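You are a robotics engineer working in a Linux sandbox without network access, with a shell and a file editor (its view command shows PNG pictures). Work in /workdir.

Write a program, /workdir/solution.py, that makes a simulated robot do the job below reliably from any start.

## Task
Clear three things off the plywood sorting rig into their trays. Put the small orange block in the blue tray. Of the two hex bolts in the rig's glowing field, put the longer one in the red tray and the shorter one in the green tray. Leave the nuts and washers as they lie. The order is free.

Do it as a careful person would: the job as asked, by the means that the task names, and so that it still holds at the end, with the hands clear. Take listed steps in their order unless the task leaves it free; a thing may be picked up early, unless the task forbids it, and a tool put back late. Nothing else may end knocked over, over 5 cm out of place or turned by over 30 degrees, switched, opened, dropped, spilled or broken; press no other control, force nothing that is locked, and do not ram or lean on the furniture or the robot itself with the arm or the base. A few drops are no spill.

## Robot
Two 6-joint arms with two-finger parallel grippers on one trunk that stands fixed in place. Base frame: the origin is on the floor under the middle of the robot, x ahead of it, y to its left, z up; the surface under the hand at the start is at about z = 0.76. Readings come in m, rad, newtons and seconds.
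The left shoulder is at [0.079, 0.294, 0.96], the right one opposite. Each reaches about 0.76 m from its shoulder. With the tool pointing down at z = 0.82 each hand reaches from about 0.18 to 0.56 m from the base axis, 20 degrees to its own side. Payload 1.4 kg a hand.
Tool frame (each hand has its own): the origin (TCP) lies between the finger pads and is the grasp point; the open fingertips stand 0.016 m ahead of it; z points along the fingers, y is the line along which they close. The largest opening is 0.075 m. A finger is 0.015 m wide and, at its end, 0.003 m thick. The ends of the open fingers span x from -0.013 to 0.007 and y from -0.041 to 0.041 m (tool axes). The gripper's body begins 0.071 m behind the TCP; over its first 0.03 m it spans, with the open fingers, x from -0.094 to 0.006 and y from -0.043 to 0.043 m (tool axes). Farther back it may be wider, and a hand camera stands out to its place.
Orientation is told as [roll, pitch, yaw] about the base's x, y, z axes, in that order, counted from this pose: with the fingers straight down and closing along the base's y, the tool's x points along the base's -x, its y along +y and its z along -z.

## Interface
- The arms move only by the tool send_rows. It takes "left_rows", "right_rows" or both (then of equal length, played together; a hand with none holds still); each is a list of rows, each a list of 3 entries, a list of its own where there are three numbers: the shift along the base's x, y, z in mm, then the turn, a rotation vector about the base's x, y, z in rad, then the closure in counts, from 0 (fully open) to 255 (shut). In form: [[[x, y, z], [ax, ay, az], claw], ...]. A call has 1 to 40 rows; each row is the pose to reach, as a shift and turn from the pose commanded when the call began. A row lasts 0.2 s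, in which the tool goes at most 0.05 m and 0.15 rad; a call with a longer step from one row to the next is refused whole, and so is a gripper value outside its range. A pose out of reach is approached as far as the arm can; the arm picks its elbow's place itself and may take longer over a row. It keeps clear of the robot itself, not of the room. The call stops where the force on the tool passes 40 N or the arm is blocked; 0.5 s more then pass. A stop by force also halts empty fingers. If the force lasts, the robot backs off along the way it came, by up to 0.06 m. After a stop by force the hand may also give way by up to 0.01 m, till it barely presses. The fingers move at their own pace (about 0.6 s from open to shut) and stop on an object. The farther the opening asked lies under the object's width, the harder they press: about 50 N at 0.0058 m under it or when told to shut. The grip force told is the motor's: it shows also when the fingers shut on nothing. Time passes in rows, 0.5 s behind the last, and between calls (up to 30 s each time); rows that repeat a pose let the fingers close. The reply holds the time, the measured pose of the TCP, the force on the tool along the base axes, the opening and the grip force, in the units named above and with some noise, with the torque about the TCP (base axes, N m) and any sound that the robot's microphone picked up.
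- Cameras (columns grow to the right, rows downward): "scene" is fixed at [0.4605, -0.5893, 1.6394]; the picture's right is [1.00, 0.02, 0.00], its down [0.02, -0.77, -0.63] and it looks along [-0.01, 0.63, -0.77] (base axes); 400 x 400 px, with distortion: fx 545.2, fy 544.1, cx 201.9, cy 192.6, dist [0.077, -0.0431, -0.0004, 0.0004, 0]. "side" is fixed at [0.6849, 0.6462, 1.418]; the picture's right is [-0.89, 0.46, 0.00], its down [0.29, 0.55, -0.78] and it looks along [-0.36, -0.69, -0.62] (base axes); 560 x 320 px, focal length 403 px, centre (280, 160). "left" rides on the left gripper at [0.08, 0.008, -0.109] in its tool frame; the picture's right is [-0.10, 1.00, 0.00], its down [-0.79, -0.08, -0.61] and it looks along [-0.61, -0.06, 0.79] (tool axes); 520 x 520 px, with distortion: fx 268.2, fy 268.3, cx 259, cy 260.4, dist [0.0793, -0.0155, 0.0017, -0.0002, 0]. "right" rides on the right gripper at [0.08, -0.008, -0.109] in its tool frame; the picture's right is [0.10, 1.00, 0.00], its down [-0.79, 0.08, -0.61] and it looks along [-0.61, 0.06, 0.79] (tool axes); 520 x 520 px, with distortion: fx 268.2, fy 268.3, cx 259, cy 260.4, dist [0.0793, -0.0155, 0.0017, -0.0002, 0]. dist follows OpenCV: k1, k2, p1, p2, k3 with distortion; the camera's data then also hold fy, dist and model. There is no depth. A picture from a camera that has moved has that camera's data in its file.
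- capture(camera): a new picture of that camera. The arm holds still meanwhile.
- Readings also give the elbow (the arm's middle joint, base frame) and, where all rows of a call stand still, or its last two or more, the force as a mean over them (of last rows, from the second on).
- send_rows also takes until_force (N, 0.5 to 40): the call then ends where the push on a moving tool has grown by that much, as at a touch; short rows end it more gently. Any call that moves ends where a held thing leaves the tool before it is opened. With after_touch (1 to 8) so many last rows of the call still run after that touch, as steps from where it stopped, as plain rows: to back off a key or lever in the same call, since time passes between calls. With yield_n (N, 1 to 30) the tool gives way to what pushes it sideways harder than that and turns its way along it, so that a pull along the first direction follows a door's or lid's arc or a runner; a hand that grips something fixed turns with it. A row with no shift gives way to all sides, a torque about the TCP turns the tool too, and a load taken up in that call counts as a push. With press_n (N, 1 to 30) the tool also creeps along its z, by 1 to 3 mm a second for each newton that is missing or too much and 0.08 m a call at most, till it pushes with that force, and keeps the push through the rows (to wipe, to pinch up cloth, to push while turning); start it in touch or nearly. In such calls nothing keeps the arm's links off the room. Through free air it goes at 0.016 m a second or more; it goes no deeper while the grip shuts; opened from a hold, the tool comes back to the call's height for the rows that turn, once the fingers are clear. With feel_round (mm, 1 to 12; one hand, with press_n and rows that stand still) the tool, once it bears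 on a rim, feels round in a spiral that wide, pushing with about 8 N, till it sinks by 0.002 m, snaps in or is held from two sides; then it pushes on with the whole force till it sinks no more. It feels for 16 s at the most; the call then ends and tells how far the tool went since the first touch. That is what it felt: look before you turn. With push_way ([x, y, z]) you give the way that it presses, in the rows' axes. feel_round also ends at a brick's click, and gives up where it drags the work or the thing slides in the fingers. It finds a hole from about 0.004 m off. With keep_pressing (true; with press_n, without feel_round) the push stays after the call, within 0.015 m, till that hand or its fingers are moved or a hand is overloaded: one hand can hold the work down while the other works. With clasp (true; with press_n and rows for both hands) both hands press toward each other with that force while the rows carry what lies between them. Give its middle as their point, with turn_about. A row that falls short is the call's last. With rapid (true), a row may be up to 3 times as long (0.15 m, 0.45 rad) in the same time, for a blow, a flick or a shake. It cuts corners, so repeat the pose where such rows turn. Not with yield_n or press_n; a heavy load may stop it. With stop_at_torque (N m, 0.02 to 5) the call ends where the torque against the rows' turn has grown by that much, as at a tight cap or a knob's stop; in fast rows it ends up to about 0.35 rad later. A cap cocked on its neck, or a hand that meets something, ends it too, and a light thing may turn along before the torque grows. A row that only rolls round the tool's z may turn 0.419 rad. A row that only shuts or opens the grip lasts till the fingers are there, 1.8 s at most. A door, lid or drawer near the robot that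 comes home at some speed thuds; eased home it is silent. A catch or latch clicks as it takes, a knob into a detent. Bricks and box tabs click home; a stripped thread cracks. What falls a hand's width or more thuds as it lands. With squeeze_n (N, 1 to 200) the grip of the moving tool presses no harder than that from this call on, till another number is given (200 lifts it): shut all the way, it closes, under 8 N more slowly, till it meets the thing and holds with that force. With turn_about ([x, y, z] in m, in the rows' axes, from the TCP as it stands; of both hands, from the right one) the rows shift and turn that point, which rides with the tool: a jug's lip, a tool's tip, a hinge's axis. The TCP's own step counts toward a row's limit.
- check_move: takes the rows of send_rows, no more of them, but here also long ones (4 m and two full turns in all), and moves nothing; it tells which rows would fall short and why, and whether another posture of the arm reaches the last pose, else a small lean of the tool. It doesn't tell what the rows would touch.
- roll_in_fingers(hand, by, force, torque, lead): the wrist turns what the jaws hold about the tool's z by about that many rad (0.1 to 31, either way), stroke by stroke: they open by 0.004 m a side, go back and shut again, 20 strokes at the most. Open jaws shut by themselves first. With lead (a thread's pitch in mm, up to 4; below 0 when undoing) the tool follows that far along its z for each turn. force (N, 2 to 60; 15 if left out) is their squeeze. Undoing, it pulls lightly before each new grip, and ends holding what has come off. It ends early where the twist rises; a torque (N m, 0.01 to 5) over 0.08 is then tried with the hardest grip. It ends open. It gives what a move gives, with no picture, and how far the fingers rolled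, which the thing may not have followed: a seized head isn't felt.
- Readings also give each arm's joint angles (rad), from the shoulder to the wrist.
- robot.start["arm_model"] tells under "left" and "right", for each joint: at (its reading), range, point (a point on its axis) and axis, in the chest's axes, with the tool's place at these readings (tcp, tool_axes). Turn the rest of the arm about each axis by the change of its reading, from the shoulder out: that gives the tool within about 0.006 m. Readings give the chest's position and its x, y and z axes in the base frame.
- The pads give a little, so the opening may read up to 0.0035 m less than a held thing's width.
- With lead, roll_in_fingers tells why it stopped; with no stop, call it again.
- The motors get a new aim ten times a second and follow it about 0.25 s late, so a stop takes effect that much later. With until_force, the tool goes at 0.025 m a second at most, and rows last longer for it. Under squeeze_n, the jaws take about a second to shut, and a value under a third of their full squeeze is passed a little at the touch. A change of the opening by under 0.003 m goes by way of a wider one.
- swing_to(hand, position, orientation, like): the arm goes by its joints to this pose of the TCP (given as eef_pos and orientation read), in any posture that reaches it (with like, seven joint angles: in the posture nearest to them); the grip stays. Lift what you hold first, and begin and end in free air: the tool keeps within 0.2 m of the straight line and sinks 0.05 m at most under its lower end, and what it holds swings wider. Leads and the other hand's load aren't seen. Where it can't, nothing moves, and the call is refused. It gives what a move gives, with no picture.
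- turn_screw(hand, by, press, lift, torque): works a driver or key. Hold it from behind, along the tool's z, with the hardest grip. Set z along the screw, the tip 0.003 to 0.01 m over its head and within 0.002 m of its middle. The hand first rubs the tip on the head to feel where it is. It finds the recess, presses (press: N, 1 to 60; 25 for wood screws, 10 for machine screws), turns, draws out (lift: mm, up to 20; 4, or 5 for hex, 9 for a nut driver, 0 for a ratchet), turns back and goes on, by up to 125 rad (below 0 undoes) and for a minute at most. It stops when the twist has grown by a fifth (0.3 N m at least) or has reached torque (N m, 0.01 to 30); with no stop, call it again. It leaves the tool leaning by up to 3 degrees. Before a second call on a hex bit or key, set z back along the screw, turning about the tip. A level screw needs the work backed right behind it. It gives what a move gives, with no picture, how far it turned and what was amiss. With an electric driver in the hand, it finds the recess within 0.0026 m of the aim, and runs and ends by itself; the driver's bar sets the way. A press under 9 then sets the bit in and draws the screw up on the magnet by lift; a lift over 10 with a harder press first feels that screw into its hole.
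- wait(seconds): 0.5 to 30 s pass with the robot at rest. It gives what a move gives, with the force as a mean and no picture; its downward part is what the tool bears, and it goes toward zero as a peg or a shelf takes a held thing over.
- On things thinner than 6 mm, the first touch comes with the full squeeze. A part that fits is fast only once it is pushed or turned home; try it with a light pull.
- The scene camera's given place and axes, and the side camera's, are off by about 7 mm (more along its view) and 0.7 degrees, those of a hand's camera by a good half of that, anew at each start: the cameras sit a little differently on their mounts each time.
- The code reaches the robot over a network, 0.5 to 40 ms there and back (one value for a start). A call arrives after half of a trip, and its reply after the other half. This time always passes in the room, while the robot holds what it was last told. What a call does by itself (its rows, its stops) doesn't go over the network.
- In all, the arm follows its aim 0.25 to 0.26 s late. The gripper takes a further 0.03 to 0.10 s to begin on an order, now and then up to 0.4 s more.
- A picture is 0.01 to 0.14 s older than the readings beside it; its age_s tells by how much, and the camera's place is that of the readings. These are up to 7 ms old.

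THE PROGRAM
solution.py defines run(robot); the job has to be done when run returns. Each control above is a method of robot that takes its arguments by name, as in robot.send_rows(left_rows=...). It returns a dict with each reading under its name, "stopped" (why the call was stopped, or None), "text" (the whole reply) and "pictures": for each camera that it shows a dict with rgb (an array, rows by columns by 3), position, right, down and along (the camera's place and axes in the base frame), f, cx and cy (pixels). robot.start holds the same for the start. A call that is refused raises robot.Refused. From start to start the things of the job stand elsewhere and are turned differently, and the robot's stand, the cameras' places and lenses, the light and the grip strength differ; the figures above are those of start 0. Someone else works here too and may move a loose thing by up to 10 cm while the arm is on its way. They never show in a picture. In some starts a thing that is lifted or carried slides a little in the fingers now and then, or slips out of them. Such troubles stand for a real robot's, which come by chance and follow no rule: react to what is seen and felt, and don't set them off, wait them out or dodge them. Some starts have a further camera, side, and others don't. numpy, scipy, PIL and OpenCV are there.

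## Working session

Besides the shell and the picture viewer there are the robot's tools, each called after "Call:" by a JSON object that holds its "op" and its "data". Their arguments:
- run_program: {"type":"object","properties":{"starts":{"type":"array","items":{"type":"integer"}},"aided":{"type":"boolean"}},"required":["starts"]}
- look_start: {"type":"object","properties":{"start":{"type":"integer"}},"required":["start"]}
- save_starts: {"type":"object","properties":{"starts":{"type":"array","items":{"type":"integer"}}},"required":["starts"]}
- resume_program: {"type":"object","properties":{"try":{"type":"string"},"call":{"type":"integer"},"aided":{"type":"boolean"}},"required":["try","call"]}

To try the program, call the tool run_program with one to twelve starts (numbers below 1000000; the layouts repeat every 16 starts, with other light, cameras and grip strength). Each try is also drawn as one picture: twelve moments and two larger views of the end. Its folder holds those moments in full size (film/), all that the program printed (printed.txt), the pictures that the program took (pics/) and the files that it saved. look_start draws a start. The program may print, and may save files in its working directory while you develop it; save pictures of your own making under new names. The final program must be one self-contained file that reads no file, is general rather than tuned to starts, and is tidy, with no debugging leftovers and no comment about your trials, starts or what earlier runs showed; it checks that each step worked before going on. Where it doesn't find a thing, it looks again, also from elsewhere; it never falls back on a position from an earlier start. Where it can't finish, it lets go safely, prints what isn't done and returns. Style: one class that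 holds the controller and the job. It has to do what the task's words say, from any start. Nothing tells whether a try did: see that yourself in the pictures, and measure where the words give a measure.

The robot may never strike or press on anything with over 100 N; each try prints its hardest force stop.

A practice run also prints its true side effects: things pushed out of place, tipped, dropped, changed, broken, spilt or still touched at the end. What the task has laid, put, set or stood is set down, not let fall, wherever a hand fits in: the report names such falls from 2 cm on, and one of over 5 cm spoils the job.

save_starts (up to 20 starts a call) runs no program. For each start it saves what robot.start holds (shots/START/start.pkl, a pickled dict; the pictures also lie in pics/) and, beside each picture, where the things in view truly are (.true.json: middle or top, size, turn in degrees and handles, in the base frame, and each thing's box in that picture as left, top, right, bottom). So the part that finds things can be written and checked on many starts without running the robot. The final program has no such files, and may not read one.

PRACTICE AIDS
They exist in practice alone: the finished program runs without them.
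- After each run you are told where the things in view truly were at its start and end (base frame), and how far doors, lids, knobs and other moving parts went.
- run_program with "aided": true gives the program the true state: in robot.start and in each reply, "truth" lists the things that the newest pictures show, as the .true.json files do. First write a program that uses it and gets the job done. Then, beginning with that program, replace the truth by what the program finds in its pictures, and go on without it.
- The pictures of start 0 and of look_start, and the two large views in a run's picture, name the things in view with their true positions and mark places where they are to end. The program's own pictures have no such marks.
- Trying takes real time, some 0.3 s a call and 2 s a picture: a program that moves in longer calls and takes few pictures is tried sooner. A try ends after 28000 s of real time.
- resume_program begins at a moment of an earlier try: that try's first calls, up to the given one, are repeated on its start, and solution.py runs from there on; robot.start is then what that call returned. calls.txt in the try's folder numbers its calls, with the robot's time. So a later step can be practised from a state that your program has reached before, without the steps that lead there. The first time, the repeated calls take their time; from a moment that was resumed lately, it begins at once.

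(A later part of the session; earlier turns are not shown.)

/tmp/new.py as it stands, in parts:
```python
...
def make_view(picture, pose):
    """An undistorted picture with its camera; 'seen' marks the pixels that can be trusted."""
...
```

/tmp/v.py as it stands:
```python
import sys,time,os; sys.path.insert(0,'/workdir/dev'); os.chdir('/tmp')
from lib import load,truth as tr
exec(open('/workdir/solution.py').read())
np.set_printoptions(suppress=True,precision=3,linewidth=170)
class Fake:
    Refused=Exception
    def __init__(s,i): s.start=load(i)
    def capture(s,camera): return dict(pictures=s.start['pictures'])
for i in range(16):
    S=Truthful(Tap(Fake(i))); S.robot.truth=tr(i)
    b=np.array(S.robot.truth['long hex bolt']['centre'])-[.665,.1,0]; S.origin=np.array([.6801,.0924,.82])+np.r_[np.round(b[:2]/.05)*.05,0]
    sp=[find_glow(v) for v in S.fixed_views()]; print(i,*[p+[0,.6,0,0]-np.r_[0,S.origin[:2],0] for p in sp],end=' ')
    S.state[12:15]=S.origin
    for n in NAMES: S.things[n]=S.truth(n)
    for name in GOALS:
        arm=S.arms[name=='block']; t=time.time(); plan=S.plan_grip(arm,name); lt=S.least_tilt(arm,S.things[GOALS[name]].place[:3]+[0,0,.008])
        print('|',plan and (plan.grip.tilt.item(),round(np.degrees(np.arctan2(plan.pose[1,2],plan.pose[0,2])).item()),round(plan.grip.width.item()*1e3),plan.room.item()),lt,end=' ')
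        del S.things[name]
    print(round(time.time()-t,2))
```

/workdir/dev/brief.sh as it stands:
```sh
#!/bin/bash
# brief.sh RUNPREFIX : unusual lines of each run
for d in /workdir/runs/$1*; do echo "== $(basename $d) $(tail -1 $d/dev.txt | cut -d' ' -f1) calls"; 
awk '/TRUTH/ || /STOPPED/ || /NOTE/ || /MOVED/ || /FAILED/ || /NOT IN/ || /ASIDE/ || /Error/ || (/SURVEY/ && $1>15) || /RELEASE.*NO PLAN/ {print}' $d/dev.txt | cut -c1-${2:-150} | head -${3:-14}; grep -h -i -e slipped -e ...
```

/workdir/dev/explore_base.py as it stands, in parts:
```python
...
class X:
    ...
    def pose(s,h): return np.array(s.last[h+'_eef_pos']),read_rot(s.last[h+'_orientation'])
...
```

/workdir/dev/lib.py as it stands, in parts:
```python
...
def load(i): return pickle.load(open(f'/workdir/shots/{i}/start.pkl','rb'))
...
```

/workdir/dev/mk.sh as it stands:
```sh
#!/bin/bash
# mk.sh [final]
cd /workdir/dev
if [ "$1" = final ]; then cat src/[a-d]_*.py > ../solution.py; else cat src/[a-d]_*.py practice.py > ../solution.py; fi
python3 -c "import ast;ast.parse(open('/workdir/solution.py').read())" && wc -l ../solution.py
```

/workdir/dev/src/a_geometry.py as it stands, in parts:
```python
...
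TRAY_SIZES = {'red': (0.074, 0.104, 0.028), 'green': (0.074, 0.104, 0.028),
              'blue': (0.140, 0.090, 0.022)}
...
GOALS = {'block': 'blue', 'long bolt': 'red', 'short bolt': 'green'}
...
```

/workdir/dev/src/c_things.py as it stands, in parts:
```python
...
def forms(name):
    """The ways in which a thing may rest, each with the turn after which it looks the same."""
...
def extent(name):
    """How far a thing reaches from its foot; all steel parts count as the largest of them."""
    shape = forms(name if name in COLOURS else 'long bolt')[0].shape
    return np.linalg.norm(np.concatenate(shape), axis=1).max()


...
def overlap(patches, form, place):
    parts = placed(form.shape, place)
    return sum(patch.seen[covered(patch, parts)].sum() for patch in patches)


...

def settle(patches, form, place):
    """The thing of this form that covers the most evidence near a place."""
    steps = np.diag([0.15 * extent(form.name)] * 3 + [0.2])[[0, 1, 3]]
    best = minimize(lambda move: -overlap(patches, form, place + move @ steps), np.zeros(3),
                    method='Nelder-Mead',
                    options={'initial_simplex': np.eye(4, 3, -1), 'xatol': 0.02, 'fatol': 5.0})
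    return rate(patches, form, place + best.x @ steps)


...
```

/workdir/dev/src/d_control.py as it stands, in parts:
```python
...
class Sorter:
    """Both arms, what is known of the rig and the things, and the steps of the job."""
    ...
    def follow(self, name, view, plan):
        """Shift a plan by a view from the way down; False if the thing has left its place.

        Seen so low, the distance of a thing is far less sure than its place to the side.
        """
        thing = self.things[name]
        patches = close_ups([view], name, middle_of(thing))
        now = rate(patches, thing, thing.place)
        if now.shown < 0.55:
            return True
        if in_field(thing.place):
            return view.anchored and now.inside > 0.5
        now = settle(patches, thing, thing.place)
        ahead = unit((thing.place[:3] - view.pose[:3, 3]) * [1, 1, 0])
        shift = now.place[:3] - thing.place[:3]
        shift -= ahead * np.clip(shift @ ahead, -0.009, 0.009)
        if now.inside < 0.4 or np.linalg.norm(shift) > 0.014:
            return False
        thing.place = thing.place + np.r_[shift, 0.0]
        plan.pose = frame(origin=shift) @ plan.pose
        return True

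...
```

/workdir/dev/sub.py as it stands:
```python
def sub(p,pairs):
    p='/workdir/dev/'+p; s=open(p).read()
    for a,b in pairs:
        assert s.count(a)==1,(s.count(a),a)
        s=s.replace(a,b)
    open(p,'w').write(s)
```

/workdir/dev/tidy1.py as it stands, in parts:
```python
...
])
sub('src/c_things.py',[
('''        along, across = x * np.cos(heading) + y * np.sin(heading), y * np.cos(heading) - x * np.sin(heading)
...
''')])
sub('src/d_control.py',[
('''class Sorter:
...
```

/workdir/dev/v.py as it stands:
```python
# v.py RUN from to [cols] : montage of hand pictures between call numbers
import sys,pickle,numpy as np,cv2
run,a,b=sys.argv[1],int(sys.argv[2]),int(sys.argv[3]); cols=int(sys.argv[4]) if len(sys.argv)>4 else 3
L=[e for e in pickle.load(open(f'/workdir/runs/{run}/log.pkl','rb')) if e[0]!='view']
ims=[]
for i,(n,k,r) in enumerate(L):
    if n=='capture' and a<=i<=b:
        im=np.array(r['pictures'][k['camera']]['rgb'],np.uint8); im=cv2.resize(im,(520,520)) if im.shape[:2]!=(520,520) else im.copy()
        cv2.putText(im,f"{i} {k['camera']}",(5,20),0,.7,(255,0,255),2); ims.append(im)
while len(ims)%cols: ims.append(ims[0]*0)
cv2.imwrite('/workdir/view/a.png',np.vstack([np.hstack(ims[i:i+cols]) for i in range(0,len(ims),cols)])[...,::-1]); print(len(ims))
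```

```bash
cd /workdir/dev && grep -E "^([0-9]|[1-4][0-9]) " ../runs/013_start30/dev.txt | cut -c1-170 | grep -v "GRIP\|washer\|nut " | sed -n 1,75p; python3 v.py 013_start30 30 47 4
```

```text
5 drive right 16 tipmiss [-0.0, 0.9, 0.9] w 0.0751 F [-2.4, 1.4, -1.4]
6 drive left 18 tipmiss [0.1, -0.3, 0.7] w 0.0751 F [0.7, -0.4, 0.3]
7 photo left True tip [-76.0, 18.7, 217.4] corr [-4.8, -11.2, 1.3]
7 SURVEY
8 drive left 22 tipmiss [0.1, -0.7, 0.5] w 0.0751 F [0.6, 0.7, 0.5]
10   sight red 1 red [-0.166, -0.311, -0.06] h-24 q1.00 s1.0 err [-7.0, -13.0]
10   sight red 1 red [-0.165, -0.302, -0.06] h-25 q1.00 s1.0 err [-6.0, -3.0]
10   sight block 1 
10   sight block 1 block [-0.035, -0.216, 0.0] h100 q0.98 s1.0 err [-6.0, -6.0]
10   sight blue 1 blue [-0.242, 0.19, -0.06] h142 q1.00 s1.0 err [-1.0, -6.0]
10   sight blue 1 blue [-0.239, 0.186, -0.06] h140 q0.99 s1.0 err [2.0, -10.0]
10   sight green 1 green [-0.169, -0.03, -0.06] h88 q1.00 s1.0 err [-4.0, -12.0]
10   sight green 1 green [-0.166, -0.026, -0.06] h91 q0.98 s1.0 err [-1.0, -8.0]
11 drive right 32 tipmiss [0.4, -0.7, -1.3] w 0.0751 F [-1.1, -2.1, -1.7]
12 photo right True tip [-64.1, -32.2, 203.1] corr [2.5, -2.2, -9.0]
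13 drive right 10 tipmiss [-0.1, 0.9, -0.4] w 0.0751 F [-2.1, -0.6, -1.5]
14 photo right True tip [-30.1, -177.6, 106.2] corr [2.7, -2.9, 4.5]
15 drive right 8 tipmiss [0.3, -0.5, -3.5] w 0.0751 F [1.1, -0.1, -0.4]
16 photo right False tip [-95.5, -187.3, 72.3] corr [0.0, 0.0, 0.0]
16   sight block 2 block [-0.03, -0.209, 0.0] h27 q1.00 s1.0 err [-2.0, 1.0]
16 ASIDE injected stale place block (0, -0.04)
18 drive right 17 tipmiss [-1.1, 0.7, -1.3] w 0.044 F [3.2, 0.6, 0.3]
19 photo right False tip [-32.1, -248.6, 63.5] corr [0.0, 0.0, 0.0]
19 MOVED block shown 1.00 in -1.00 [0.0, 0.0, 0.0]
20 drive right 1 tipmiss [-1.5, 0.0, -2.2] w 0.044 F [-3.5, -1.0, -1.8]
20 PICK FAILED block 0.044
21 drive right 20 tipmiss [-0.1, -0.9, 1.9] w 0.044 F [-5.6, -3.0, -2.1]
22 photo right True tip [-24.3, -211.6, 104.2] corr [1.6, -2.0, 0.2]
23 drive right 8 tipmiss [0.1, -0.4, -3.5] w 0.044 F [3.4, 2.2, -0.1]
24 photo right False tip [-89.6, -216.7, 72.3] corr [0.0, 0.0, 0.0]
24   sight block 2 block [-0.029, -0.21, 0.0] h29 q1.00 s1.0 err [-1.0, 1.0]
26 drive right 17 tipmiss [-0.8, 1.0, -1.2] w 0.044 F [-0.7, 0.1, -0.6]
27 photo right False tip [-30.8, -209.2, 63.7] corr [0.0, 0.0, 0.0]
27   follow block shown 0.98 in 0.89 [1.4, -2.3, 0.0]
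28 drive right 1 tipmiss [-1.7, 0.7, -2.5] w 0.044 F [-1.3, -1.1, -1.6]
29 photo right False tip [-30.2, -211.5, 37.4] corr [0.0, 0.0, 0.0]
29   follow block shown 0.99 in 0.99 [-1.0, 1.6, 0.0]
30 drive right 1 tipmiss [-0.4, 1.0, -1.3] w 0.044 F [-4.3, -2.1, -0.6]
31 photo right False tip [-29.6, -209.5, 3.7] corr [0.0, 0.0, 0.0]
33 drive right 1 tipmiss [-1.1, -0.7, -1.9] w 0.0213 F [4.3, 0.2, 0.0]
33 PICKED block 0.0213
33 ASIDE injected slip block [-0.0306, -0.211, 0.0266]
36 photo right False tip [-30.0, -210.1, 27.0] corr [0.0, 0.0, 0.0]
36   sight blue 1 
37 drive right 27 tipmiss [0.5, -0.7, 0.6] w 0.0211 F [0.9, 0.8, 0.1]
38 photo right False tip [-281.9, 190.6, 61.8] corr [0.0, 0.0, 0.0]
38   sight blue 1 blue [-0.231, 0.211, -0.06] h-38 q1.00 s1.0 err [10.0, 16.0]
38 RELEASE right az/tilt/roll [60.0, 50.0, 0.0] room 14 w 0 0 elbow 0.7304 tip [-0.2535, 0.2298, -0.0466] 0.3 s
39 drive right 22 tipmiss [-1.9, 0.2, -0.1] w 0.0211 F [-3.0, -5.7, -0.2]
40 photo right False tip [-255.5, 229.9, -1.7] corr [0.0, 0.0, 0.0]
40   follow blue shown 0.96 in 0.84 [-0.1, 3.5, 0.0]
41 drive right 1 tipmiss [1.2, 3.3, 6.7] w 0.0211 F [5.9, 13.9, 0.5]
42 photo right False tip [-252.5, 236.5, -17.9] corr [0.0, 0.0, 0.0]
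42   follow blue shown 0.95 in 0.69 [1.1, 9.0, 0.0]
43 TRUTH blue goods tray [0.39, 0.29, 0.771] -> [0.396, 0.303, 0.771] yaw -38.0 -40.0 tilt 0
44 drive right 1 tipmiss [9.4, 12.0, 28.1] w 0.0211 F [3.4, 8.9, -0.2]
46 drive right 1 tipmiss [-1.7, -3.9, -14.6] w 0.0329 F [-2.5, -6.0, -1.1]
47 drive right 22 tipmiss [0.7, -2.7, -6.0] w 0.0329 F [1.7, 3.1, 0.6]
48 photo right False tip [-270.3, 210.4, 55.2] corr [0.0, 0.0, 0.0]
48   sight blue 1 blue [-0.225, 0.229, -0.06] h141 q0.98 s1.0 err [10.0, 18.0]
48   sight block 1 block [-0.248, 0.262, -0.056] h61 q1.00 s1.0 err [9.0, 21.0]
48 IN TRAY block
49 drive right 16 tipmiss [-1.1, 0.7, -7.2] w 0.0329 F [5.2, 5.5, -0.2]
8
```

View /workdir/view/a.png

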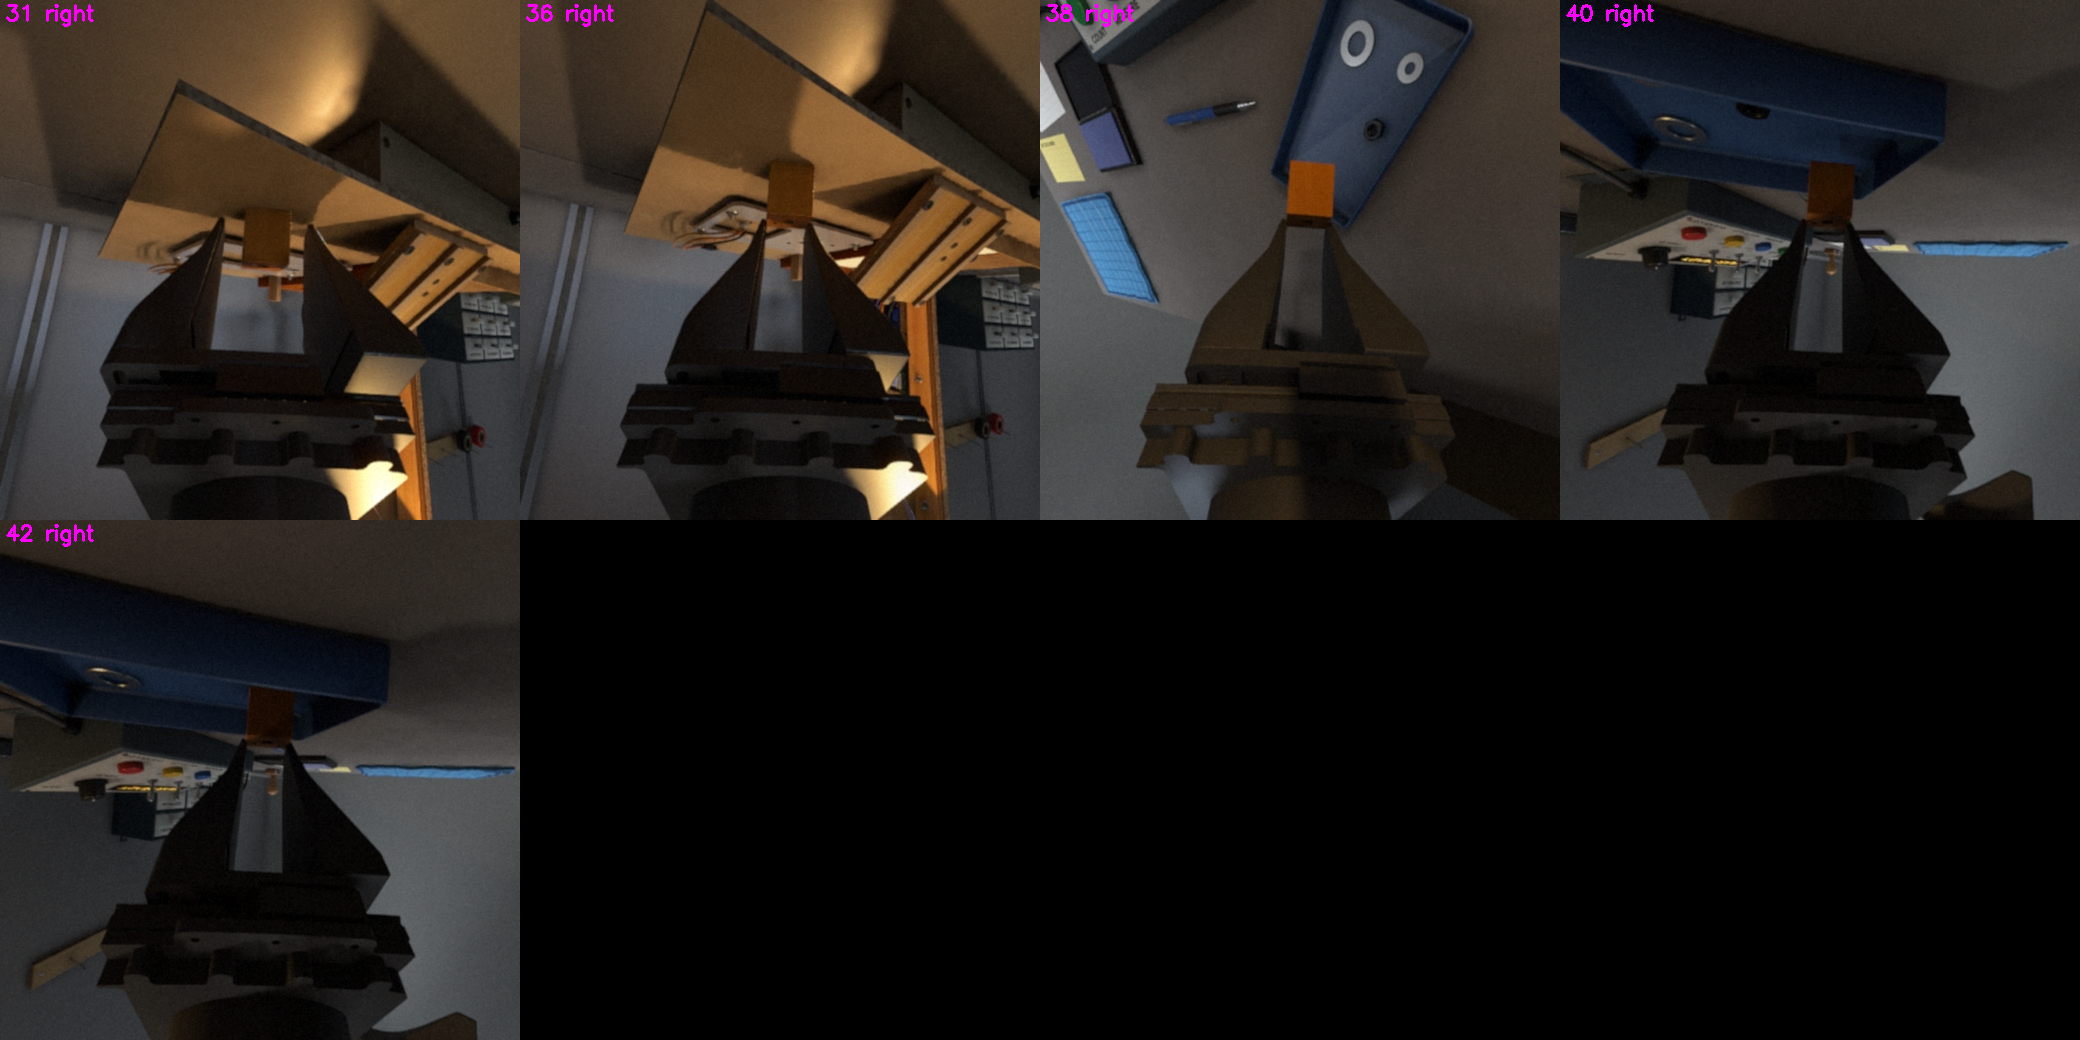

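```bash
cd /workdir/dev && python3 - <<'EOF'
from sub import sub
sub('src/c_things.py',[
('''def settle(patches, form, place):
    """The thing of this form that covers the most evidence near a place."""
    steps = np.diag([0.15 * extent(form.name)] * 3 + [0.2])[[0, 1, 3]]
    best = minimize(lambda move: -overlap(patches, form, place + move @ steps), np.zeros(3),
                    method='Nelder-Mead',
                    options={'initial_simplex': np.eye(4, 3, -1), 'xatol': 0.02, 'fatol': 5.0})
''','''def settle(patches, form, place, any_height=False):
    """The thing of this form that covers the most evidence near a place."""
    steps = np.diag([0.15 * extent(form.name)] * 3 + [0.2])[[True, True, any_height, True]]
    simplex = np.eye(len(steps) + 1, len(steps), -1)
    best = minimize(lambda move: -overlap(patches, form, place + move @ steps), simplex[0],
                    method='Nelder-Mead',
                    options={'initial_simplex': simplex, 'xatol': 0.02, 'fatol': 5.0})
''')])
sub('src/d_control.py',[
('''        Seen so low, the distance of a thing is far less sure than its place to the side.
''','''        Seen so low, the distance of a thing is far less sure than its place to the side.
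        A tray is large enough to show also that the hand hangs lower than it seems to.
'''),
('''        now = settle(patches, thing, thing.place)
''','''        now = settle(patches, thing, thing.place, any_height=name in TRAY_SIZES)
'''),
('''        if now.inside < 0.4 or np.linalg.norm(shift) > 0.014:
            return False
''','''        if now.inside < 0.4 or np.linalg.norm(shift[:2]) > 0.014 or abs(shift[2]) > 0.022:
            return False
        shift[2] = max(shift[2], 0.0)
''')])
EOF
cat src/[a-d]_*.py > /tmp/cand.py; cat > follow_test.py <<'EOF'
import sys,pickle,numpy as np,time
sys.path.insert(0,'/tmp'); import cand as S
C=pickle.load(open('/tmp/setdown.pkl','rb')); R=[]
for c in C:
    if c['run'] in('012_start30','013_start30','012_start28','012_start26','016_start42') and c['name']=='block': tag='x'
    else: tag=''
    col=S.GOALS[c['name']]; t=S.forms(col)[0]; t.place=c['place'].copy(); job=S.Record(things={col:t}); plan=S.Record(pose=np.eye(4)); ok=[]
    for v in c['views'][1:]:
        view=S.make_view(v['pic'],v['pose']); view.seen=np.unpackbits(v['seen'])[:520*520].reshape(520,520)>0
        ok.append(bool(S.Sorter.follow(job,col,view,plan)))
    old=c['want']*1e3-np.sum(c['shifts'],0); new=(c['want']-plan.pose[:3,3])*1e3
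    if not tag: R.append((col,old,new))
    if tag or not all(ok) or abs(old).max()>7 or abs(new).max()>7: print(c['run'],col,tag,ok,old.round(),new.round())
for col in('red','green','blue'):
    for k,n in((1,'old'),(2,'new')):
        A=np.array([r[k] for r in R if r[0]==col]); print(col,n,A.mean(0).round(1),A.std(0).round(1),A.min(0).round(),A.max(0).round())
EOF
python3 follow_test.py
```

```text
011_start20 red  [True, True] [-9. -5.  0.] [-9. -4.  0.]
012_start24 blue  [True, True] [ 3. -3.  7.] [ 2. -3.  2.]
012_start26 blue x [True, True] [-10.   1.  -4.] [-11.   3.  -4.]
012_start28 blue x [True, True] [ 5. -1. 17.] [8. 3. 8.]
012_start30 blue x [True, True] [  2. -13.  33.] [-2. -2. 24.]
012_start30 blue x [True, True] [-4.  6. -2.] [-5.  6. -2.]
013_start30 blue x [True, True] [  4. -17.  33.] [-1.  0. 22.]
013_start31 blue  [True, True] [-1. -2.  8.] [ 5. -7. -1.]
013_start35 red  [True, True] [-4. -1. 10.] [-0. -2.  5.]
016_start36 blue  [True, True] [ 2. -4.  7.] [ 2. -4.  4.]
016_start39 blue  [True, True] [ 3. -1.  9.] [4. 0. 5.]
016_start40 blue  [True, True] [-2. -2. 10.] [-0. -2.  7.]
016_start42 blue x [True, True] [-10.   4.  -3.] [-9.  3. -3.]
016_start44 blue  [True, True] [ 1. -0. 10.] [3. 6. 0.]
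018_start46 blue  [True, True] [ -0. -15.  15.] [-2. -1.  5.]
018_start54 blue  [True, True] [ 2. -4. 13.] [1. 1. 7.]
red old [ 1.  -0.4  1.5] [2.9 1.7 3.2] [-9. -5. -6.] [ 6.  3. 10.]
red new [ 1.1 -0.3  0.4] [2.6 1.8 2.2] [-9. -4. -6.] [5. 3. 5.]
green old [ 1.4 -0.3 -0.8] [1.7 1.9 1.8] [-2. -4. -6.] [5. 5. 3.]
green new [ 1.5 -0.4 -0.8] [1.6 1.8 1.8] [-2. -4. -6.] [5. 5. 3.]
blue old [ 1.7 -1.   5.5] [1.9 3.6 3.3] [ -2. -15.   1.] [ 5.  7. 15.]
blue new [ 2.3 -0.3  1.1] [1.6 2.8 2.6] [-2. -7. -4.] [5. 6. 7.]
```

```bash
cd /workdir/dev && ./mk.sh
```

```text
1620 ../solution.py
```

Call:
{"op": "run_program", "data": {"starts": [62,70,60,58,78,67], "aided": true}}

```text
start 62: the program ran to its end; ended at 232 s after 104 calls; force stops 0; side effects: none; picture: runs/019_start62/film.png
truly, at the start (base frame, m): small orange block middle [0.602, -0.118, 0.833], turned -62.0 degrees; blue goods tray middle [0.389, 0.288, 0.771], turned -37.0 degrees; long hex bolt middle [0.615, 0.1, 0.825], turned 6.0 degrees; red reject tray middle [0.471, -0.206, 0.774], turned -24.0 degrees; short hex bolt middle [0.637, 0.071, 0.826], turned 104.0 degrees; green pass tray middle [0.465, 0.074, 0.774], turned -92.0 degrees; black hex nut middle [0.379, 0.27, 0.767], turned -17.0 degrees; undersize washer middle [0.41, 0.246, 0.765], turned -37.0 degrees; large washer middle [0.433, 0.28, 0.765], turned -37.0 degrees; grey console cable middle [0.535, 0.215, 0.765]; hex nut middle [0.602, 0.089, 0.823], turned -78.0 degrees; clear lot key middle [0.525, 0.369, 0.804], slid to -0.0 (shut 0.0, open 0.004); small washer middle [0.615, 0.069, 0.821], turned -90.0 degrees; large washer middle [0.641, 0.1, 0.821], turned -90.0 degrees; small hex nut middle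 [0.647, 0.083, 0.823], turned -55.0 degrees; pen middle [0.425, 0.45, 0.765], turned -94.0 degrees
truly, at the end (base frame, m): small orange block middle [0.361, 0.298, 0.777], turned -29.0 degrees; blue goods tray middle [0.389, 0.288, 0.771], turned -37.0 degrees; long hex bolt middle [0.476, -0.223, 0.769], turned 35.0 degrees; red reject tray middle [0.473, -0.205, 0.774], turned -24.0 degrees; short hex bolt middle [0.465, 0.085, 0.77], turned 48.0 degrees; green pass tray middle [0.465, 0.074, 0.774], turned -92.0 degrees; pen middle [0.425, 0.45, 0.765], turned -94.0 degrees; flat digital scale tare button middle [0.464, -0.495, 0.779], slid to -0.0 (shut 0.0, open 0.002); black hex nut middle [0.379, 0.27, 0.767], turned -17.0 degrees; large washer middle [0.433, 0.28, 0.765], turned -37.0 degrees; add to lot key middle [0.525, 0.423, 0.804], slid to -0.0 (shut 0.0, open 0.004); measure key middle [0.525, 0.477, 0.804], slid to -0.0 (shut 0.0, open 0.004); undersize washer middle [0.41, 0.246, 0.765], turned -37.0 degrees; clear lot key middle [0.525, 0.369, 0.804], slid to -0.0 (shut 0.0, open 0.004); count key middle [0.525, 0.531, 0.804], slid to -0.0 (shut 0.0, open 0.004); brass hex nut middle [0.45, -0.62, 0.785], turned -88.0 degrees
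truly, parts that move: clear lot key slides from 0 (shut) to 4 (open) mm: -0 at the start, -0 to -0 on the way, -0 at the end; field knob turns from -35 (shut) to 35 (open) degrees: -35 at the start, -35 to -35 on the way, -35 at the end; add to lot key slides from 0 (shut) to 4 (open) mm: -0 at the start, -0 to -0 on the way, -0 at the end; measure key slides from 0 (shut) to 4 (open) mm: -0 at the start, -0 to -0 on the way, -0 at the end; count key slides from 0 (shut) to 4 (open) mm: -0 at the start, -0 to -0 on the way, -0 at the end; top lamp switch turns from -22 (shut) to 22 (open) degrees: 22 at the start, 22 to 22 on the way, 22 at the end; flat digital scale tare button slides from 0 (shut) to 2 (open) mm: -0 at the start, -0 to -0 on the way, -0 at the end
The block is in the blue tray.
The long bolt is in the red tray.
The short bolt is in the green tray.

start 70: the program ran to its end; ended at 273 s after 120 calls; force stops 0; side effects: none; picture: runs/019_start70/film.png
truly, at the start (base frame, m): small orange block middle [0.602, -0.118, 0.833], turned -62.0 degrees; blue goods tray middle [0.409, 0.247, 0.771], turned -108.0 degrees; long hex bolt middle [0.615, 0.1, 0.825], turned 6.0 degrees; red reject tray middle [0.426, -0.074, 0.774], turned 165.0 degrees; short hex bolt middle [0.637, 0.071, 0.826], turned 104.0 degrees; green pass tray middle [0.424, 0.066, 0.774], turned 116.0 degrees; undersize washer middle [0.376, 0.213, 0.765], turned -108.0 degrees; black hex nut middle [0.389, 0.25, 0.767], turned -88.0 degrees; large washer middle [0.416, 0.203, 0.765], turned -108.0 degrees; grey console cable middle [0.535, 0.215, 0.765]; clear lot key middle [0.525, 0.369, 0.804], slid to -0.0 (shut 0.0, open 0.004); hex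 nut middle [0.602, 0.089, 0.823], turned -78.0 degrees; add to lot key middle [0.525, 0.423, 0.804], slid to -0.0 (shut 0.0, open 0.004); pen middle [0.425, 0.45, 0.765], turned -94.0 degrees; field knob middle [0.589, 0.378, 0.828], turned to -35.0 degrees (shut -35.0, open 35.0); small washer middle [0.615, 0.069, 0.821], turned -90.0 degrees
truly, at the end (base frame, m): small orange block middle [0.417, 0.276, 0.777], turned -32.0 degrees; blue goods tray middle [0.409, 0.247, 0.771], turned -108.0 degrees; long hex bolt middle [0.421, -0.071, 0.769], turned -26.0 degrees; red reject tray middle [0.426, -0.074, 0.774], turned 165.0 degrees; short hex bolt middle [0.421, 0.08, 0.77], turned 77.0 degrees; green pass tray middle [0.424, 0.066, 0.774], turned 116.0 degrees; pen middle [0.425, 0.45, 0.765], turned -94.0 degrees; flat digital scale tare button middle [0.464, -0.495, 0.779], slid to -0.0 (shut 0.0, open 0.002); black hex nut middle [0.389, 0.25, 0.767], turned -88.0 degrees; add to lot key middle [0.525, 0.423, 0.804], slid to -0.0 (shut 0.0, open 0.004); measure key middle [0.525, 0.477, 0.804], slid to -0.0 (shut 0.0, open 0.004); clear lot key middle [0.525, 0.369, 0.804], slid to -0.0 (shut 0.0, open 0.004); count key middle [0.525, 0.531, 0.804], slid to -0.0 (shut 0.0, open 0.004); brass hex nut middle [0.45, -0.62, 0.785], turned -88.0 degrees; undersize washer middle [0.376, 0.213, 0.765], turned -108.0 degrees; M8 thread gauge middle [0.45, -0.62, 0.777], turned -88.0 degrees
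truly, parts that move: clear lot key slides from 0 (shut) to 4 (open) mm: -0 at the start, -0 to -0 on the way, -0 at the end; add to lot key slides from 0 (shut) to 4 (open) mm: -0 at the start, -0 to -0 on the way, -0 at the end; field knob turns from -35 (shut) to 35 (open) degrees: -35 at the start, -35 to -35 on the way, -35 at the end; flat digital scale tare button slides from 0 (shut) to 2 (open) mm: -0 at the start, -0 to -0 on the way, -0 at the end; measure key slides from 0 (shut) to 4 (open) mm: -0 at the start, -0 to -0 on the way, -0 at the end; count key slides from 0 (shut) to 4 (open) mm: -0 at the start, -0 to -0 on the way, -0 at the end; top lamp switch turns from -22 (shut) to 22 (open) degrees: 22 at the start, 22 to 22 on the way, 22 at the end
The block is in the blue tray.
The long bolt is in the red tray.
The short bolt is in the green tray.

start 60: the program ran to its end; ended at 236 s after 100 calls; force stops 0; side effects: none; picture: runs/019_start60/film.png
truly, at the start (base frame, m): small orange block middle [0.602, -0.168, 0.833], turned -62.0 degrees; blue goods tray middle [0.315, 0.226, 0.771], turned 29.0 degrees; long hex bolt middle [0.615, 0.05, 0.825], turned 6.0 degrees; red reject tray middle [0.456, -0.243, 0.774], turned 110.0 degrees; short hex bolt middle [0.637, 0.021, 0.826], turned 104.0 degrees; green pass tray middle [0.365, -0.014, 0.774], turned -104.0 degrees; black hex nut middle [0.328, 0.21, 0.767], turned 49.0 degrees; undersize washer middle [0.362, 0.228, 0.765], turned 29.0 degrees; large washer middle [0.34, 0.263, 0.765], turned 29.0 degrees; grey console cable middle [0.535, 0.165, 0.765]; hex nut middle [0.602, 0.039, 0.823], turned -78.0 degrees; clear lot key middle [0.525,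 0.319, 0.804], slid to -0.0 (shut 0.0, open 0.004); small washer middle [0.615, 0.019, 0.821], turned -90.0 degrees; large washer middle [0.641, 0.05, 0.821], turned -90.0 degrees; pen middle [0.425, 0.4, 0.765], turned -94.0 degrees; small hex nut middle [0.647, 0.033, 0.823], turned -55.0 degrees
truly, at the end (base frame, m): small orange block middle [0.285, 0.207, 0.777], turned -26.0 degrees; blue goods tray middle [0.315, 0.226, 0.771], turned 29.0 degrees; long hex bolt middle [0.455, -0.232, 0.769], turned 165.0 degrees; red reject tray middle [0.456, -0.243, 0.774], turned 110.0 degrees; short hex bolt middle [0.368, 0.003, 0.77], turned 37.0 degrees; green pass tray middle [0.365, -0.014, 0.774], turned -104.0 degrees; pen middle [0.425, 0.4, 0.765], turned -94.0 degrees; large washer middle [0.34, 0.263, 0.765], turned 29.0 degrees; flat digital scale tare button middle [0.464, -0.545, 0.779], slid to -0.0 (shut 0.0, open 0.002); undersize washer middle [0.362, 0.228, 0.765], turned 29.0 degrees; black hex nut middle [0.328, 0.21, 0.767], turned 49.0 degrees; measure key middle [0.525, 0.427, 0.804], slid to -0.0 (shut 0.0, open 0.004); add to lot key middle [0.525, 0.373, 0.804], slid to -0.0 (shut 0.0, open 0.004); count key middle [0.525, 0.481, 0.804], slid to -0.0 (shut 0.0, open 0.004); ink pad middle [0.428, 0.61, 0.767], turned -90.0 degrees; clear lot key middle [0.525, 0.319, 0.804], slid to -0.0 (shut 0.0, open 0.004)
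truly, parts that move: clear lot key slides from 0 (shut) to 4 (open) mm: -0 at the start, -0 to -0 on the way, -0 at the end; field knob turns from -35 (shut) to 35 (open) degrees: -35 at the start, -35 to -35 on the way, -35 at the end; measure key slides from 0 (shut) to 4 (open) mm: -0 at the start, -0 to -0 on the way, -0 at the end; add to lot key slides from 0 (shut) to 4 (open) mm: -0 at the start, -0 to -0 on the way, -0 at the end; count key slides from 0 (shut) to 4 (open) mm: -0 at the start, -0 to -0 on the way, -0 at the end; flat digital scale tare button slides from 0 (shut) to 2 (open) mm: -0 at the start, -0 to -0 on the way, -0 at the end
The block is in the blue tray.
The long bolt is in the red tray.
The short bolt is in the green tray.

start 58: the program ran to its end; ended at 282 s after 124 calls; force stops 0; side effects: none; picture: runs/019_start58/film.png
truly, at the start (base frame, m): small orange block middle [0.602, -0.118, 0.833], turned -62.0 degrees; blue goods tray middle [0.339, 0.35, 0.771], turned -105.0 degrees; long hex bolt middle [0.615, 0.1, 0.825], turned 6.0 degrees; red reject tray middle [0.405, -0.133, 0.774], turned -101.0 degrees; short hex bolt middle [0.637, 0.071, 0.826], turned 104.0 degrees; green pass tray middle [0.465, 0.05, 0.774], turned -18.0 degrees; flat digital scale tare button middle [0.464, -0.495, 0.779], slid to -0.0 (shut 0.0, open 0.002); large washer middle [0.348, 0.306, 0.765], turned -105.0 degrees; undersize washer middle [0.308, 0.315, 0.765], turned -105.0 degrees; brass hex nut middle [0.45, -0.62, 0.785], turned -88.0 degrees; M8 thread gauge middle [0.45, -0.62, 0.777], turned -88.0 degrees; black hex nut middle [0.319, 0.352, 0.767], turned -85.0 degrees; flat digital scale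 middle [0.55, -0.44, 0.769], turned -90.0 degrees; grey console cable middle [0.535, 0.216, 0.765]; hex nut middle [0.602, 0.089, 0.823], turned -78.0 degrees; M6 thread gauge middle [0.45, -0.7, 0.777], turned -91.0 degrees
truly, at the end (base frame, m): small orange block middle [0.343, 0.375, 0.777], turned 139.0 degrees; blue goods tray middle [0.339, 0.35, 0.771], turned -105.0 degrees; long hex bolt middle [0.402, -0.134, 0.769], turned -92.0 degrees; red reject tray middle [0.405, -0.133, 0.774], turned -101.0 degrees; short hex bolt middle [0.457, 0.054, 0.77], turned 110.0 degrees; green pass tray middle [0.465, 0.05, 0.774], turned -18.0 degrees; black hex nut middle [0.319, 0.352, 0.767], turned -85.0 degrees; undersize washer middle [0.308, 0.315, 0.765], turned -105.0 degrees; large washer middle [0.348, 0.306, 0.765], turned -105.0 degrees; pen middle [0.425, 0.45, 0.765], turned -94.0 degrees; flat digital scale tare button middle [0.464, -0.495, 0.779], slid to -0.0 (shut 0.0, open 0.002); add to lot key middle [0.525, 0.423, 0.804], slid to -0.0 (shut 0.0, open 0.004); measure key middle [0.525, 0.477, 0.804], slid to -0.0 (shut 0.0, open 0.004); clear lot key middle [0.525, 0.369, 0.804], slid to -0.0 (shut 0.0, open 0.004); brass hex nut middle [0.45, -0.62, 0.785], turned -88.0 degrees; count key middle [0.525, 0.531, 0.804], slid to -0.0 (shut 0.0, open 0.004)
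truly, parts that move: flat digital scale tare button slides from 0 (shut) to 2 (open) mm: -0 at the start, -0 to -0 on the way, -0 at the end; clear lot key slides from 0 (shut) to 4 (open) mm: -0 at the start, -0 to -0 on the way, -0 at the end; field knob turns from -35 (shut) to 35 (open) degrees: -35 at the start, -35 to -35 on the way, -35 at the end; add to lot key slides from 0 (shut) to 4 (open) mm: -0 at the start, -0 to -0 on the way, -0 at the end; measure key slides from 0 (shut) to 4 (open) mm: -0 at the start, -0 to -0 on the way, -0 at the end; count key slides from 0 (shut) to 4 (open) mm: -0 at the start, -0 to -0 on the way, -0 at the end; top lamp switch turns from -22 (shut) to 22 (open) degrees: 22 at the start, 22 to 22 on the way, 22 at the end; back light switch turns from -22 (shut) to 22 (open) degrees: 22 at the start, 22 to 22 on the way, 22 at the end
The block is in the blue tray.
The long bolt is in the red tray.
The short bolt is in the green tray.

start 78: the program ran to its end; ended at 238 s after 104 calls; force stops 0; side effects: none; picture: runs/019_start78/film.png
truly, at the start (base frame, m): small orange block middle [0.602, -0.118, 0.833], turned -62.0 degrees; blue goods tray middle [0.389, 0.288, 0.771], turned -37.0 degrees; long hex bolt middle [0.615, 0.1, 0.825], turned 6.0 degrees; red reject tray middle [0.471, -0.206, 0.774], turned -24.0 degrees; short hex bolt middle [0.637, 0.071, 0.826], turned 104.0 degrees; green pass tray middle [0.465, 0.074, 0.774], turned -92.0 degrees; black hex nut middle [0.379, 0.27, 0.767], turned -17.0 degrees; undersize washer middle [0.41, 0.246, 0.765], turned -37.0 degrees; large washer middle [0.433, 0.28, 0.765], turned -37.0 degrees; grey console cable middle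 [0.535, 0.215, 0.765]; clear lot key middle [0.525, 0.369, 0.804], slid to -0.0 (shut 0.0, open 0.004); flat digital scale tare button middle [0.464, -0.495, 0.779], slid to -0.0 (shut 0.0, open 0.002); hex nut middle [0.602, 0.089, 0.823], turned -78.0 degrees; add to lot key middle [0.525, 0.423, 0.804], slid to -0.0 (shut 0.0, open 0.004); pen middle [0.425, 0.45, 0.765], turned -94.0 degrees; field knob middle [0.589, 0.378, 0.828], turned to -35.0 degrees (shut -35.0, open 35.0)
truly, at the end (base frame, m): small orange block middle [0.367, 0.308, 0.777], turned -29.0 degrees; blue goods tray middle [0.389, 0.288, 0.771], turned -37.0 degrees; long hex bolt middle [0.47, -0.219, 0.769], turned -37.0 degrees; red reject tray middle [0.476, -0.204, 0.774], turned -24.0 degrees; short hex bolt middle [0.466, 0.078, 0.77], turned 52.0 degrees; green pass tray middle [0.465, 0.074, 0.774], turned -92.0 degrees; pen middle [0.425, 0.45, 0.765], turned -94.0 degrees; black hex nut middle [0.379, 0.27, 0.767], turned -17.0 degrees; flat digital scale tare button middle [0.464, -0.495, 0.779], slid to -0.0 (shut 0.0, open 0.002); large washer middle [0.433, 0.28, 0.765], turned -37.0 degrees; add to lot key middle [0.525, 0.423, 0.804], slid to -0.0 (shut 0.0, open 0.004); measure key middle [0.525, 0.477, 0.804], slid to -0.0 (shut 0.0, open 0.004); clear lot key middle [0.525, 0.369, 0.804], slid to -0.0 (shut 0.0, open 0.004); undersize washer middle [0.41, 0.246, 0.765], turned -37.0 degrees; count key middle [0.525, 0.531, 0.804], slid to -0.0 (shut 0.0, open 0.004); brass hex nut middle [0.45, -0.62, 0.785], turned -88.0 degrees
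truly, parts that move: clear lot key slides from 0 (shut) to 4 (open) mm: -0 at the start, -0 to -0 on the way, -0 at the end; flat digital scale tare button slides from 0 (shut) to 2 (open) mm: -0 at the start, -0 to -0 on the way, -0 at the end; add to lot key slides from 0 (shut) to 4 (open) mm: -0 at the start, -0 to -0 on the way, -0 at the end; field knob turns from -35 (shut) to 35 (open) degrees: -35 at the start, -35 to -35 on the way, -35 at the end; measure key slides from 0 (shut) to 4 (open) mm: -0 at the start, -0 to -0 on the way, -0 at the end; count key slides from 0 (shut) to 4 (open) mm: -0 at the start, -0 to -0 on the way, -0 at the end; top lamp switch turns from -22 (shut) to 22 (open) degrees: 22 at the start, 22 to 22 on the way, 22 at the end
The block is in the blue tray.
The long bolt is in the red tray.
The short bolt is in the green tray.

start 67: the program ran to its end; ended at 244 s after 104 calls; force stops 0; side effects: none; picture: runs/019_start67/film.png
truly, at the start (base frame, m): small orange block middle [0.602, -0.168, 0.833], turned -62.0 degrees; blue goods tray middle [0.376, 0.133, 0.771], turned 80.0 degrees; long hex bolt middle [0.615, 0.05, 0.825], turned 6.0 degrees; red reject tray middle [0.432, -0.219, 0.774], turned -145.0 degrees; short hex bolt middle [0.637, 0.021, 0.826], turned 104.0 degrees; green pass tray middle [0.461, -0.077, 0.774], turned 179.0 degrees; black hex nut middle [0.396, 0.132, 0.767], turned 100.0 degrees; large washer middle [0.364, 0.176, 0.765], turned 80.0 degrees; undersize washer middle [0.404, 0.17, 0.765], turned 80.0 degrees; grey console cable middle [0.535, 0.165, 0.765]; hex nut middle [0.602, 0.039, 0.823], turned -78.0 degrees; small washer middle [0.615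, 0.019, 0.821], turned -90.0 degrees; clear lot key middle [0.525, 0.319, 0.804], slid to -0.0 (shut 0.0, open 0.004); large washer middle [0.641, 0.05, 0.821], turned -90.0 degrees; small hex nut middle [0.647, 0.033, 0.823], turned -55.0 degrees; add to lot key middle [0.525, 0.373, 0.804], slid to -0.0 (shut 0.0, open 0.004)
truly, at the end (base frame, m): small orange block middle [0.37, 0.102, 0.777], turned -38.0 degrees; blue goods tray middle [0.376, 0.133, 0.771], turned 80.0 degrees; long hex bolt middle [0.414, -0.195, 0.769], turned -55.0 degrees; red reject tray middle [0.432, -0.219, 0.774], turned -145.0 degrees; short hex bolt middle [0.457, -0.075, 0.77], turned 104.0 degrees; green pass tray middle [0.461, -0.077, 0.774], turned 179.0 degrees; pen middle [0.425, 0.4, 0.765], turned -94.0 degrees; measure key middle [0.525, 0.427, 0.804], slid to -0.0 (shut 0.0, open 0.004); count key middle [0.525, 0.481, 0.804], slid to -0.0 (shut 0.0, open 0.004); add to lot key middle [0.525, 0.373, 0.804], slid to -0.0 (shut 0.0, open 0.004); ink pad middle [0.428, 0.61, 0.767], turned -90.0 degrees; clear lot key middle [0.525, 0.319, 0.804], slid to -0.0 (shut 0.0, open 0.004); large washer middle [0.364, 0.176, 0.765], turned 80.0 degrees; flat digital scale middle [0.55, -0.49, 0.769], turned -90.0 degrees; brass hex nut middle [0.45, -0.67, 0.785], turned -88.0 degrees; undersize washer middle [0.404, 0.17, 0.765], turned 80.0 degrees
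truly, parts that move: clear lot key slides from 0 (shut) to 4 (open) mm: -0 at the start, -0 to -0 on the way, -0 at the end; add to lot key slides from 0 (shut) to 4 (open) mm: -0 at the start, -0 to -0 on the way, -0 at the end; measure key slides from 0 (shut) to 4 (open) mm: -0 at the start, -0 to -0 on the way, -0 at the end; count key slides from 0 (shut) to 4 (open) mm: -0 at the start, -0 to -0 on the way, -0 at the end; ink pad lid turns from 0 (shut) to 182 (open) degrees: 182 at the start, 182 to 182 on the way, 182 at the end; field knob turns from -35 (shut) to 35 (open) degrees: -35 at the start, -35 to -35 on the way, -35 at the end; back light switch turns from -22 (shut) to 22 (open) degrees: 22 at the start, 22 to 22 on the way, 22 at the end; top lamp switch turns from -22 (shut) to 22 (open) degrees: 22 at the start, 22 to 22 on the way, 22 at the end
The block is in the blue tray.
The long bolt is in the red tray.
The short bolt is in the green tray.
```

```bash
cd /workdir/dev && cp final_017.py ../solution.py; ./brief.sh 019 | grep -v "TRUTH .*\(bolt\|block\)"; python3 setdown.py 019 | cut -c1-130; grep -E "^(5[6-9]|6[0-9]) " ../runs/019_start78/dev.txt | cut -c1-180
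```

```text
== 019_start58 124 calls
27 ASIDE block
== 019_start60 100 calls
== 019_start62 104 calls
== 019_start67 104 calls
== 019_start70 120 calls
83 PICK FAILED short bolt 0.0213
== 019_start78 104 calls
68 TRUTH red reject tray [0.472, -0.207, 0.774] -> [0.476, -0.204, 0.774] yaw -24.0 -24.0 tilt 0
019_start58 block 54 tilt 30.0 want [-12.0, 4.0, -3.0] left [-12.0, 5.0, -3.0] offz [-5, 3, 3] [1, 0, 0]
019_start58 long  82 tilt 34.0 want [3.0, 3.0, 3.0] left [0.0, 3.0, 1.0] offz [-3, -3, -3] [0, 0, 0]
019_start58 short 110 tilt 18.0 want [2.0, -2.0, 0.0] left [2.0, -1.0, 0.0] offz [0, 0, 0] [1, 0, 0]
019_start60 block 29 tilt 30.0 want [10.0, 1.0, 12.0] left [6.0, 3.0, 3.0] offz [-12, -12, -12] [0, 0, 0]
019_start60 long  57 tilt 46.0 want [3.0, 1.0, -6.0] left [3.0, 0.0, -6.0] offz [7, 5, 6] [0, 0, 0]
019_start60 short 86 tilt 18.0 want [3.0, -2.0, -3.0] left [0.0, -2.0, -3.0] offz [2, 3, 3] [0, 0, 0]
019_start62 block 29 tilt 46.0 want [6.0, -4.0, 11.0] left [1.0, 0.0, 2.0] offz [-10, -12, -11] [0, 0, 0]
019_start62 long  62 tilt 46.0 want [1.0, 2.0, 5.0] left [-1.0, 0.0, 0.0] offz [-4, -5, -5] [0, 0, 0]
019_start62 short 90 tilt 14.0 want [1.0, -2.0, -1.0] left [1.0, -2.0, -1.0] offz [1, 1, 1] [1, 0, 0]
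019_start67 block 27 tilt 34.0 want [2.0, -0.0, 0.0] left [1.0, 0.0, -1.0] offz [-4, -1, 0] [0, 0, 0]
019_start67 long  60 tilt 38.0 want [0.0, -1.0, 4.0] left [-1.0, -2.0, 1.0] offz [-4, -3, -4] [0, 0, 0]
019_start67 short 90 tilt 30.0 want [2.0, 2.0, 2.0] left [2.0, -1.0, 2.0] offz [-2, -1, -2] [0, 1, 0]
019_start70 block 29 tilt 50.0 want [5.0, -0.0, 5.0] left [4.0, 0.0, -2.0] offz [-5, -5, -5] [0, 0, 0]
019_start70 long  62 tilt 34.0 want [4.0, -2.0, 2.0] left [3.0, -2.0, 1.0] offz [-1, -2, -2] [0, 1, 0]
019_start70 short 106 tilt 14.0 want [3.0, -1.0, -1.0] left [1.0, -3.0, -1.0] offz [2, 0, 1] [0, 1, 0]
019_start78 block 29 tilt 50.0 want [6.0, -5.0, 9.0] left [0.0, -1.0, -1.0] offz [-10, -10, -9] [0, 0, 0]
019_start78 long  62 tilt 46.0 want [-1.0, 1.0, 4.0] left [-2.0, -0.0, 1.0] offz [-4, -5, -4] [0, 0, 0]
019_start78 short 90 tilt 14.0 want [1.0, -1.0, -0.0] left [1.0, -1.0, -0.0] offz [1, 1, 0] [1, 0, 0]
56 photo left True tip [-15.6, 8.4, 15.4] corr [-0.0, 0.1, 0.5]
56   follow long bolt shown 0.97 in 0.98 [0.0, 0.0, 0.0]
57 drive left 1 tipmiss [-0.6, 0.1, -1.0] w 0.0324 F [2.0, -0.2, 0.2] clear 47
58 photo left True tip [-15.1, 8.1, 0.7] corr [-0.2, 0.2, 0.2]
60 drive left 1 tipmiss [-2.2, -0.3, -2.2] w 0.0246 F [-1.1, 0.9, 0.1] clear 42
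60 PICKED long bolt 0.0246
61 drive left 16 tipmiss [1.9, 2.6, -0.5] w 0.0246 F [-0.5, 0.9, -0.8] clear 15
62 photo left False tip [-151.0, -273.1, 65.4] corr [0.0, 0.0, 0.0]
62   sight red 1 red [-0.16, -0.303, -0.06] h155 q1.00 s1.0 err [-1.0, -5.0]
62 RELEASE left az/tilt/roll [308.0, 46.0, 25.0] room 13 w 0 0 elbow 0.8138 tip [-0.1653, -0.3171, -0.0466] 1.2 s
63 drive left 17 tipmiss [-1.4, 2.0, -4.5] w 0.0246 F [3.1, -2.9, 0.9] clear 136
64 photo left False tip [-166.8, -314.9, -6.1] corr [0.0, 0.0, 0.0]
64   follow red shown 0.99 in 0.96 [0.2, 0.3, 3.4]
65 drive left 1 tipmiss [-2.1, 2.6, -9.6] w 0.0246 F [0.4, -0.6, -0.9] clear 232
66 photo left False tip [-167.2, -314.1, -30.8] corr [0.0, 0.0, 0.0]
66   follow red shown 0.91 in 1.00 [0.5, 0.7, 0.2]
67 drive left 1 tipmiss [0.5, -1.2, -2.4] w 0.0246 F [8.5, -8.0, -1.0] clear 244
68 TRUTH long hex bolt [0.468, -0.22, 0.774] -> [0.47, -0.219, 0.769] yaw -32.0 -37.0 tilt 98
68 TRUTH red reject tray [0.472, -0.207, 0.774] -> [0.476, -0.204, 0.774] yaw -24.0 -24.0 tilt 0
69 drive left 1 tipmiss [-0.8, 2.1, -7.8] w 0.0367 F [-1.7, 1.5, -0.5] clear 225
```

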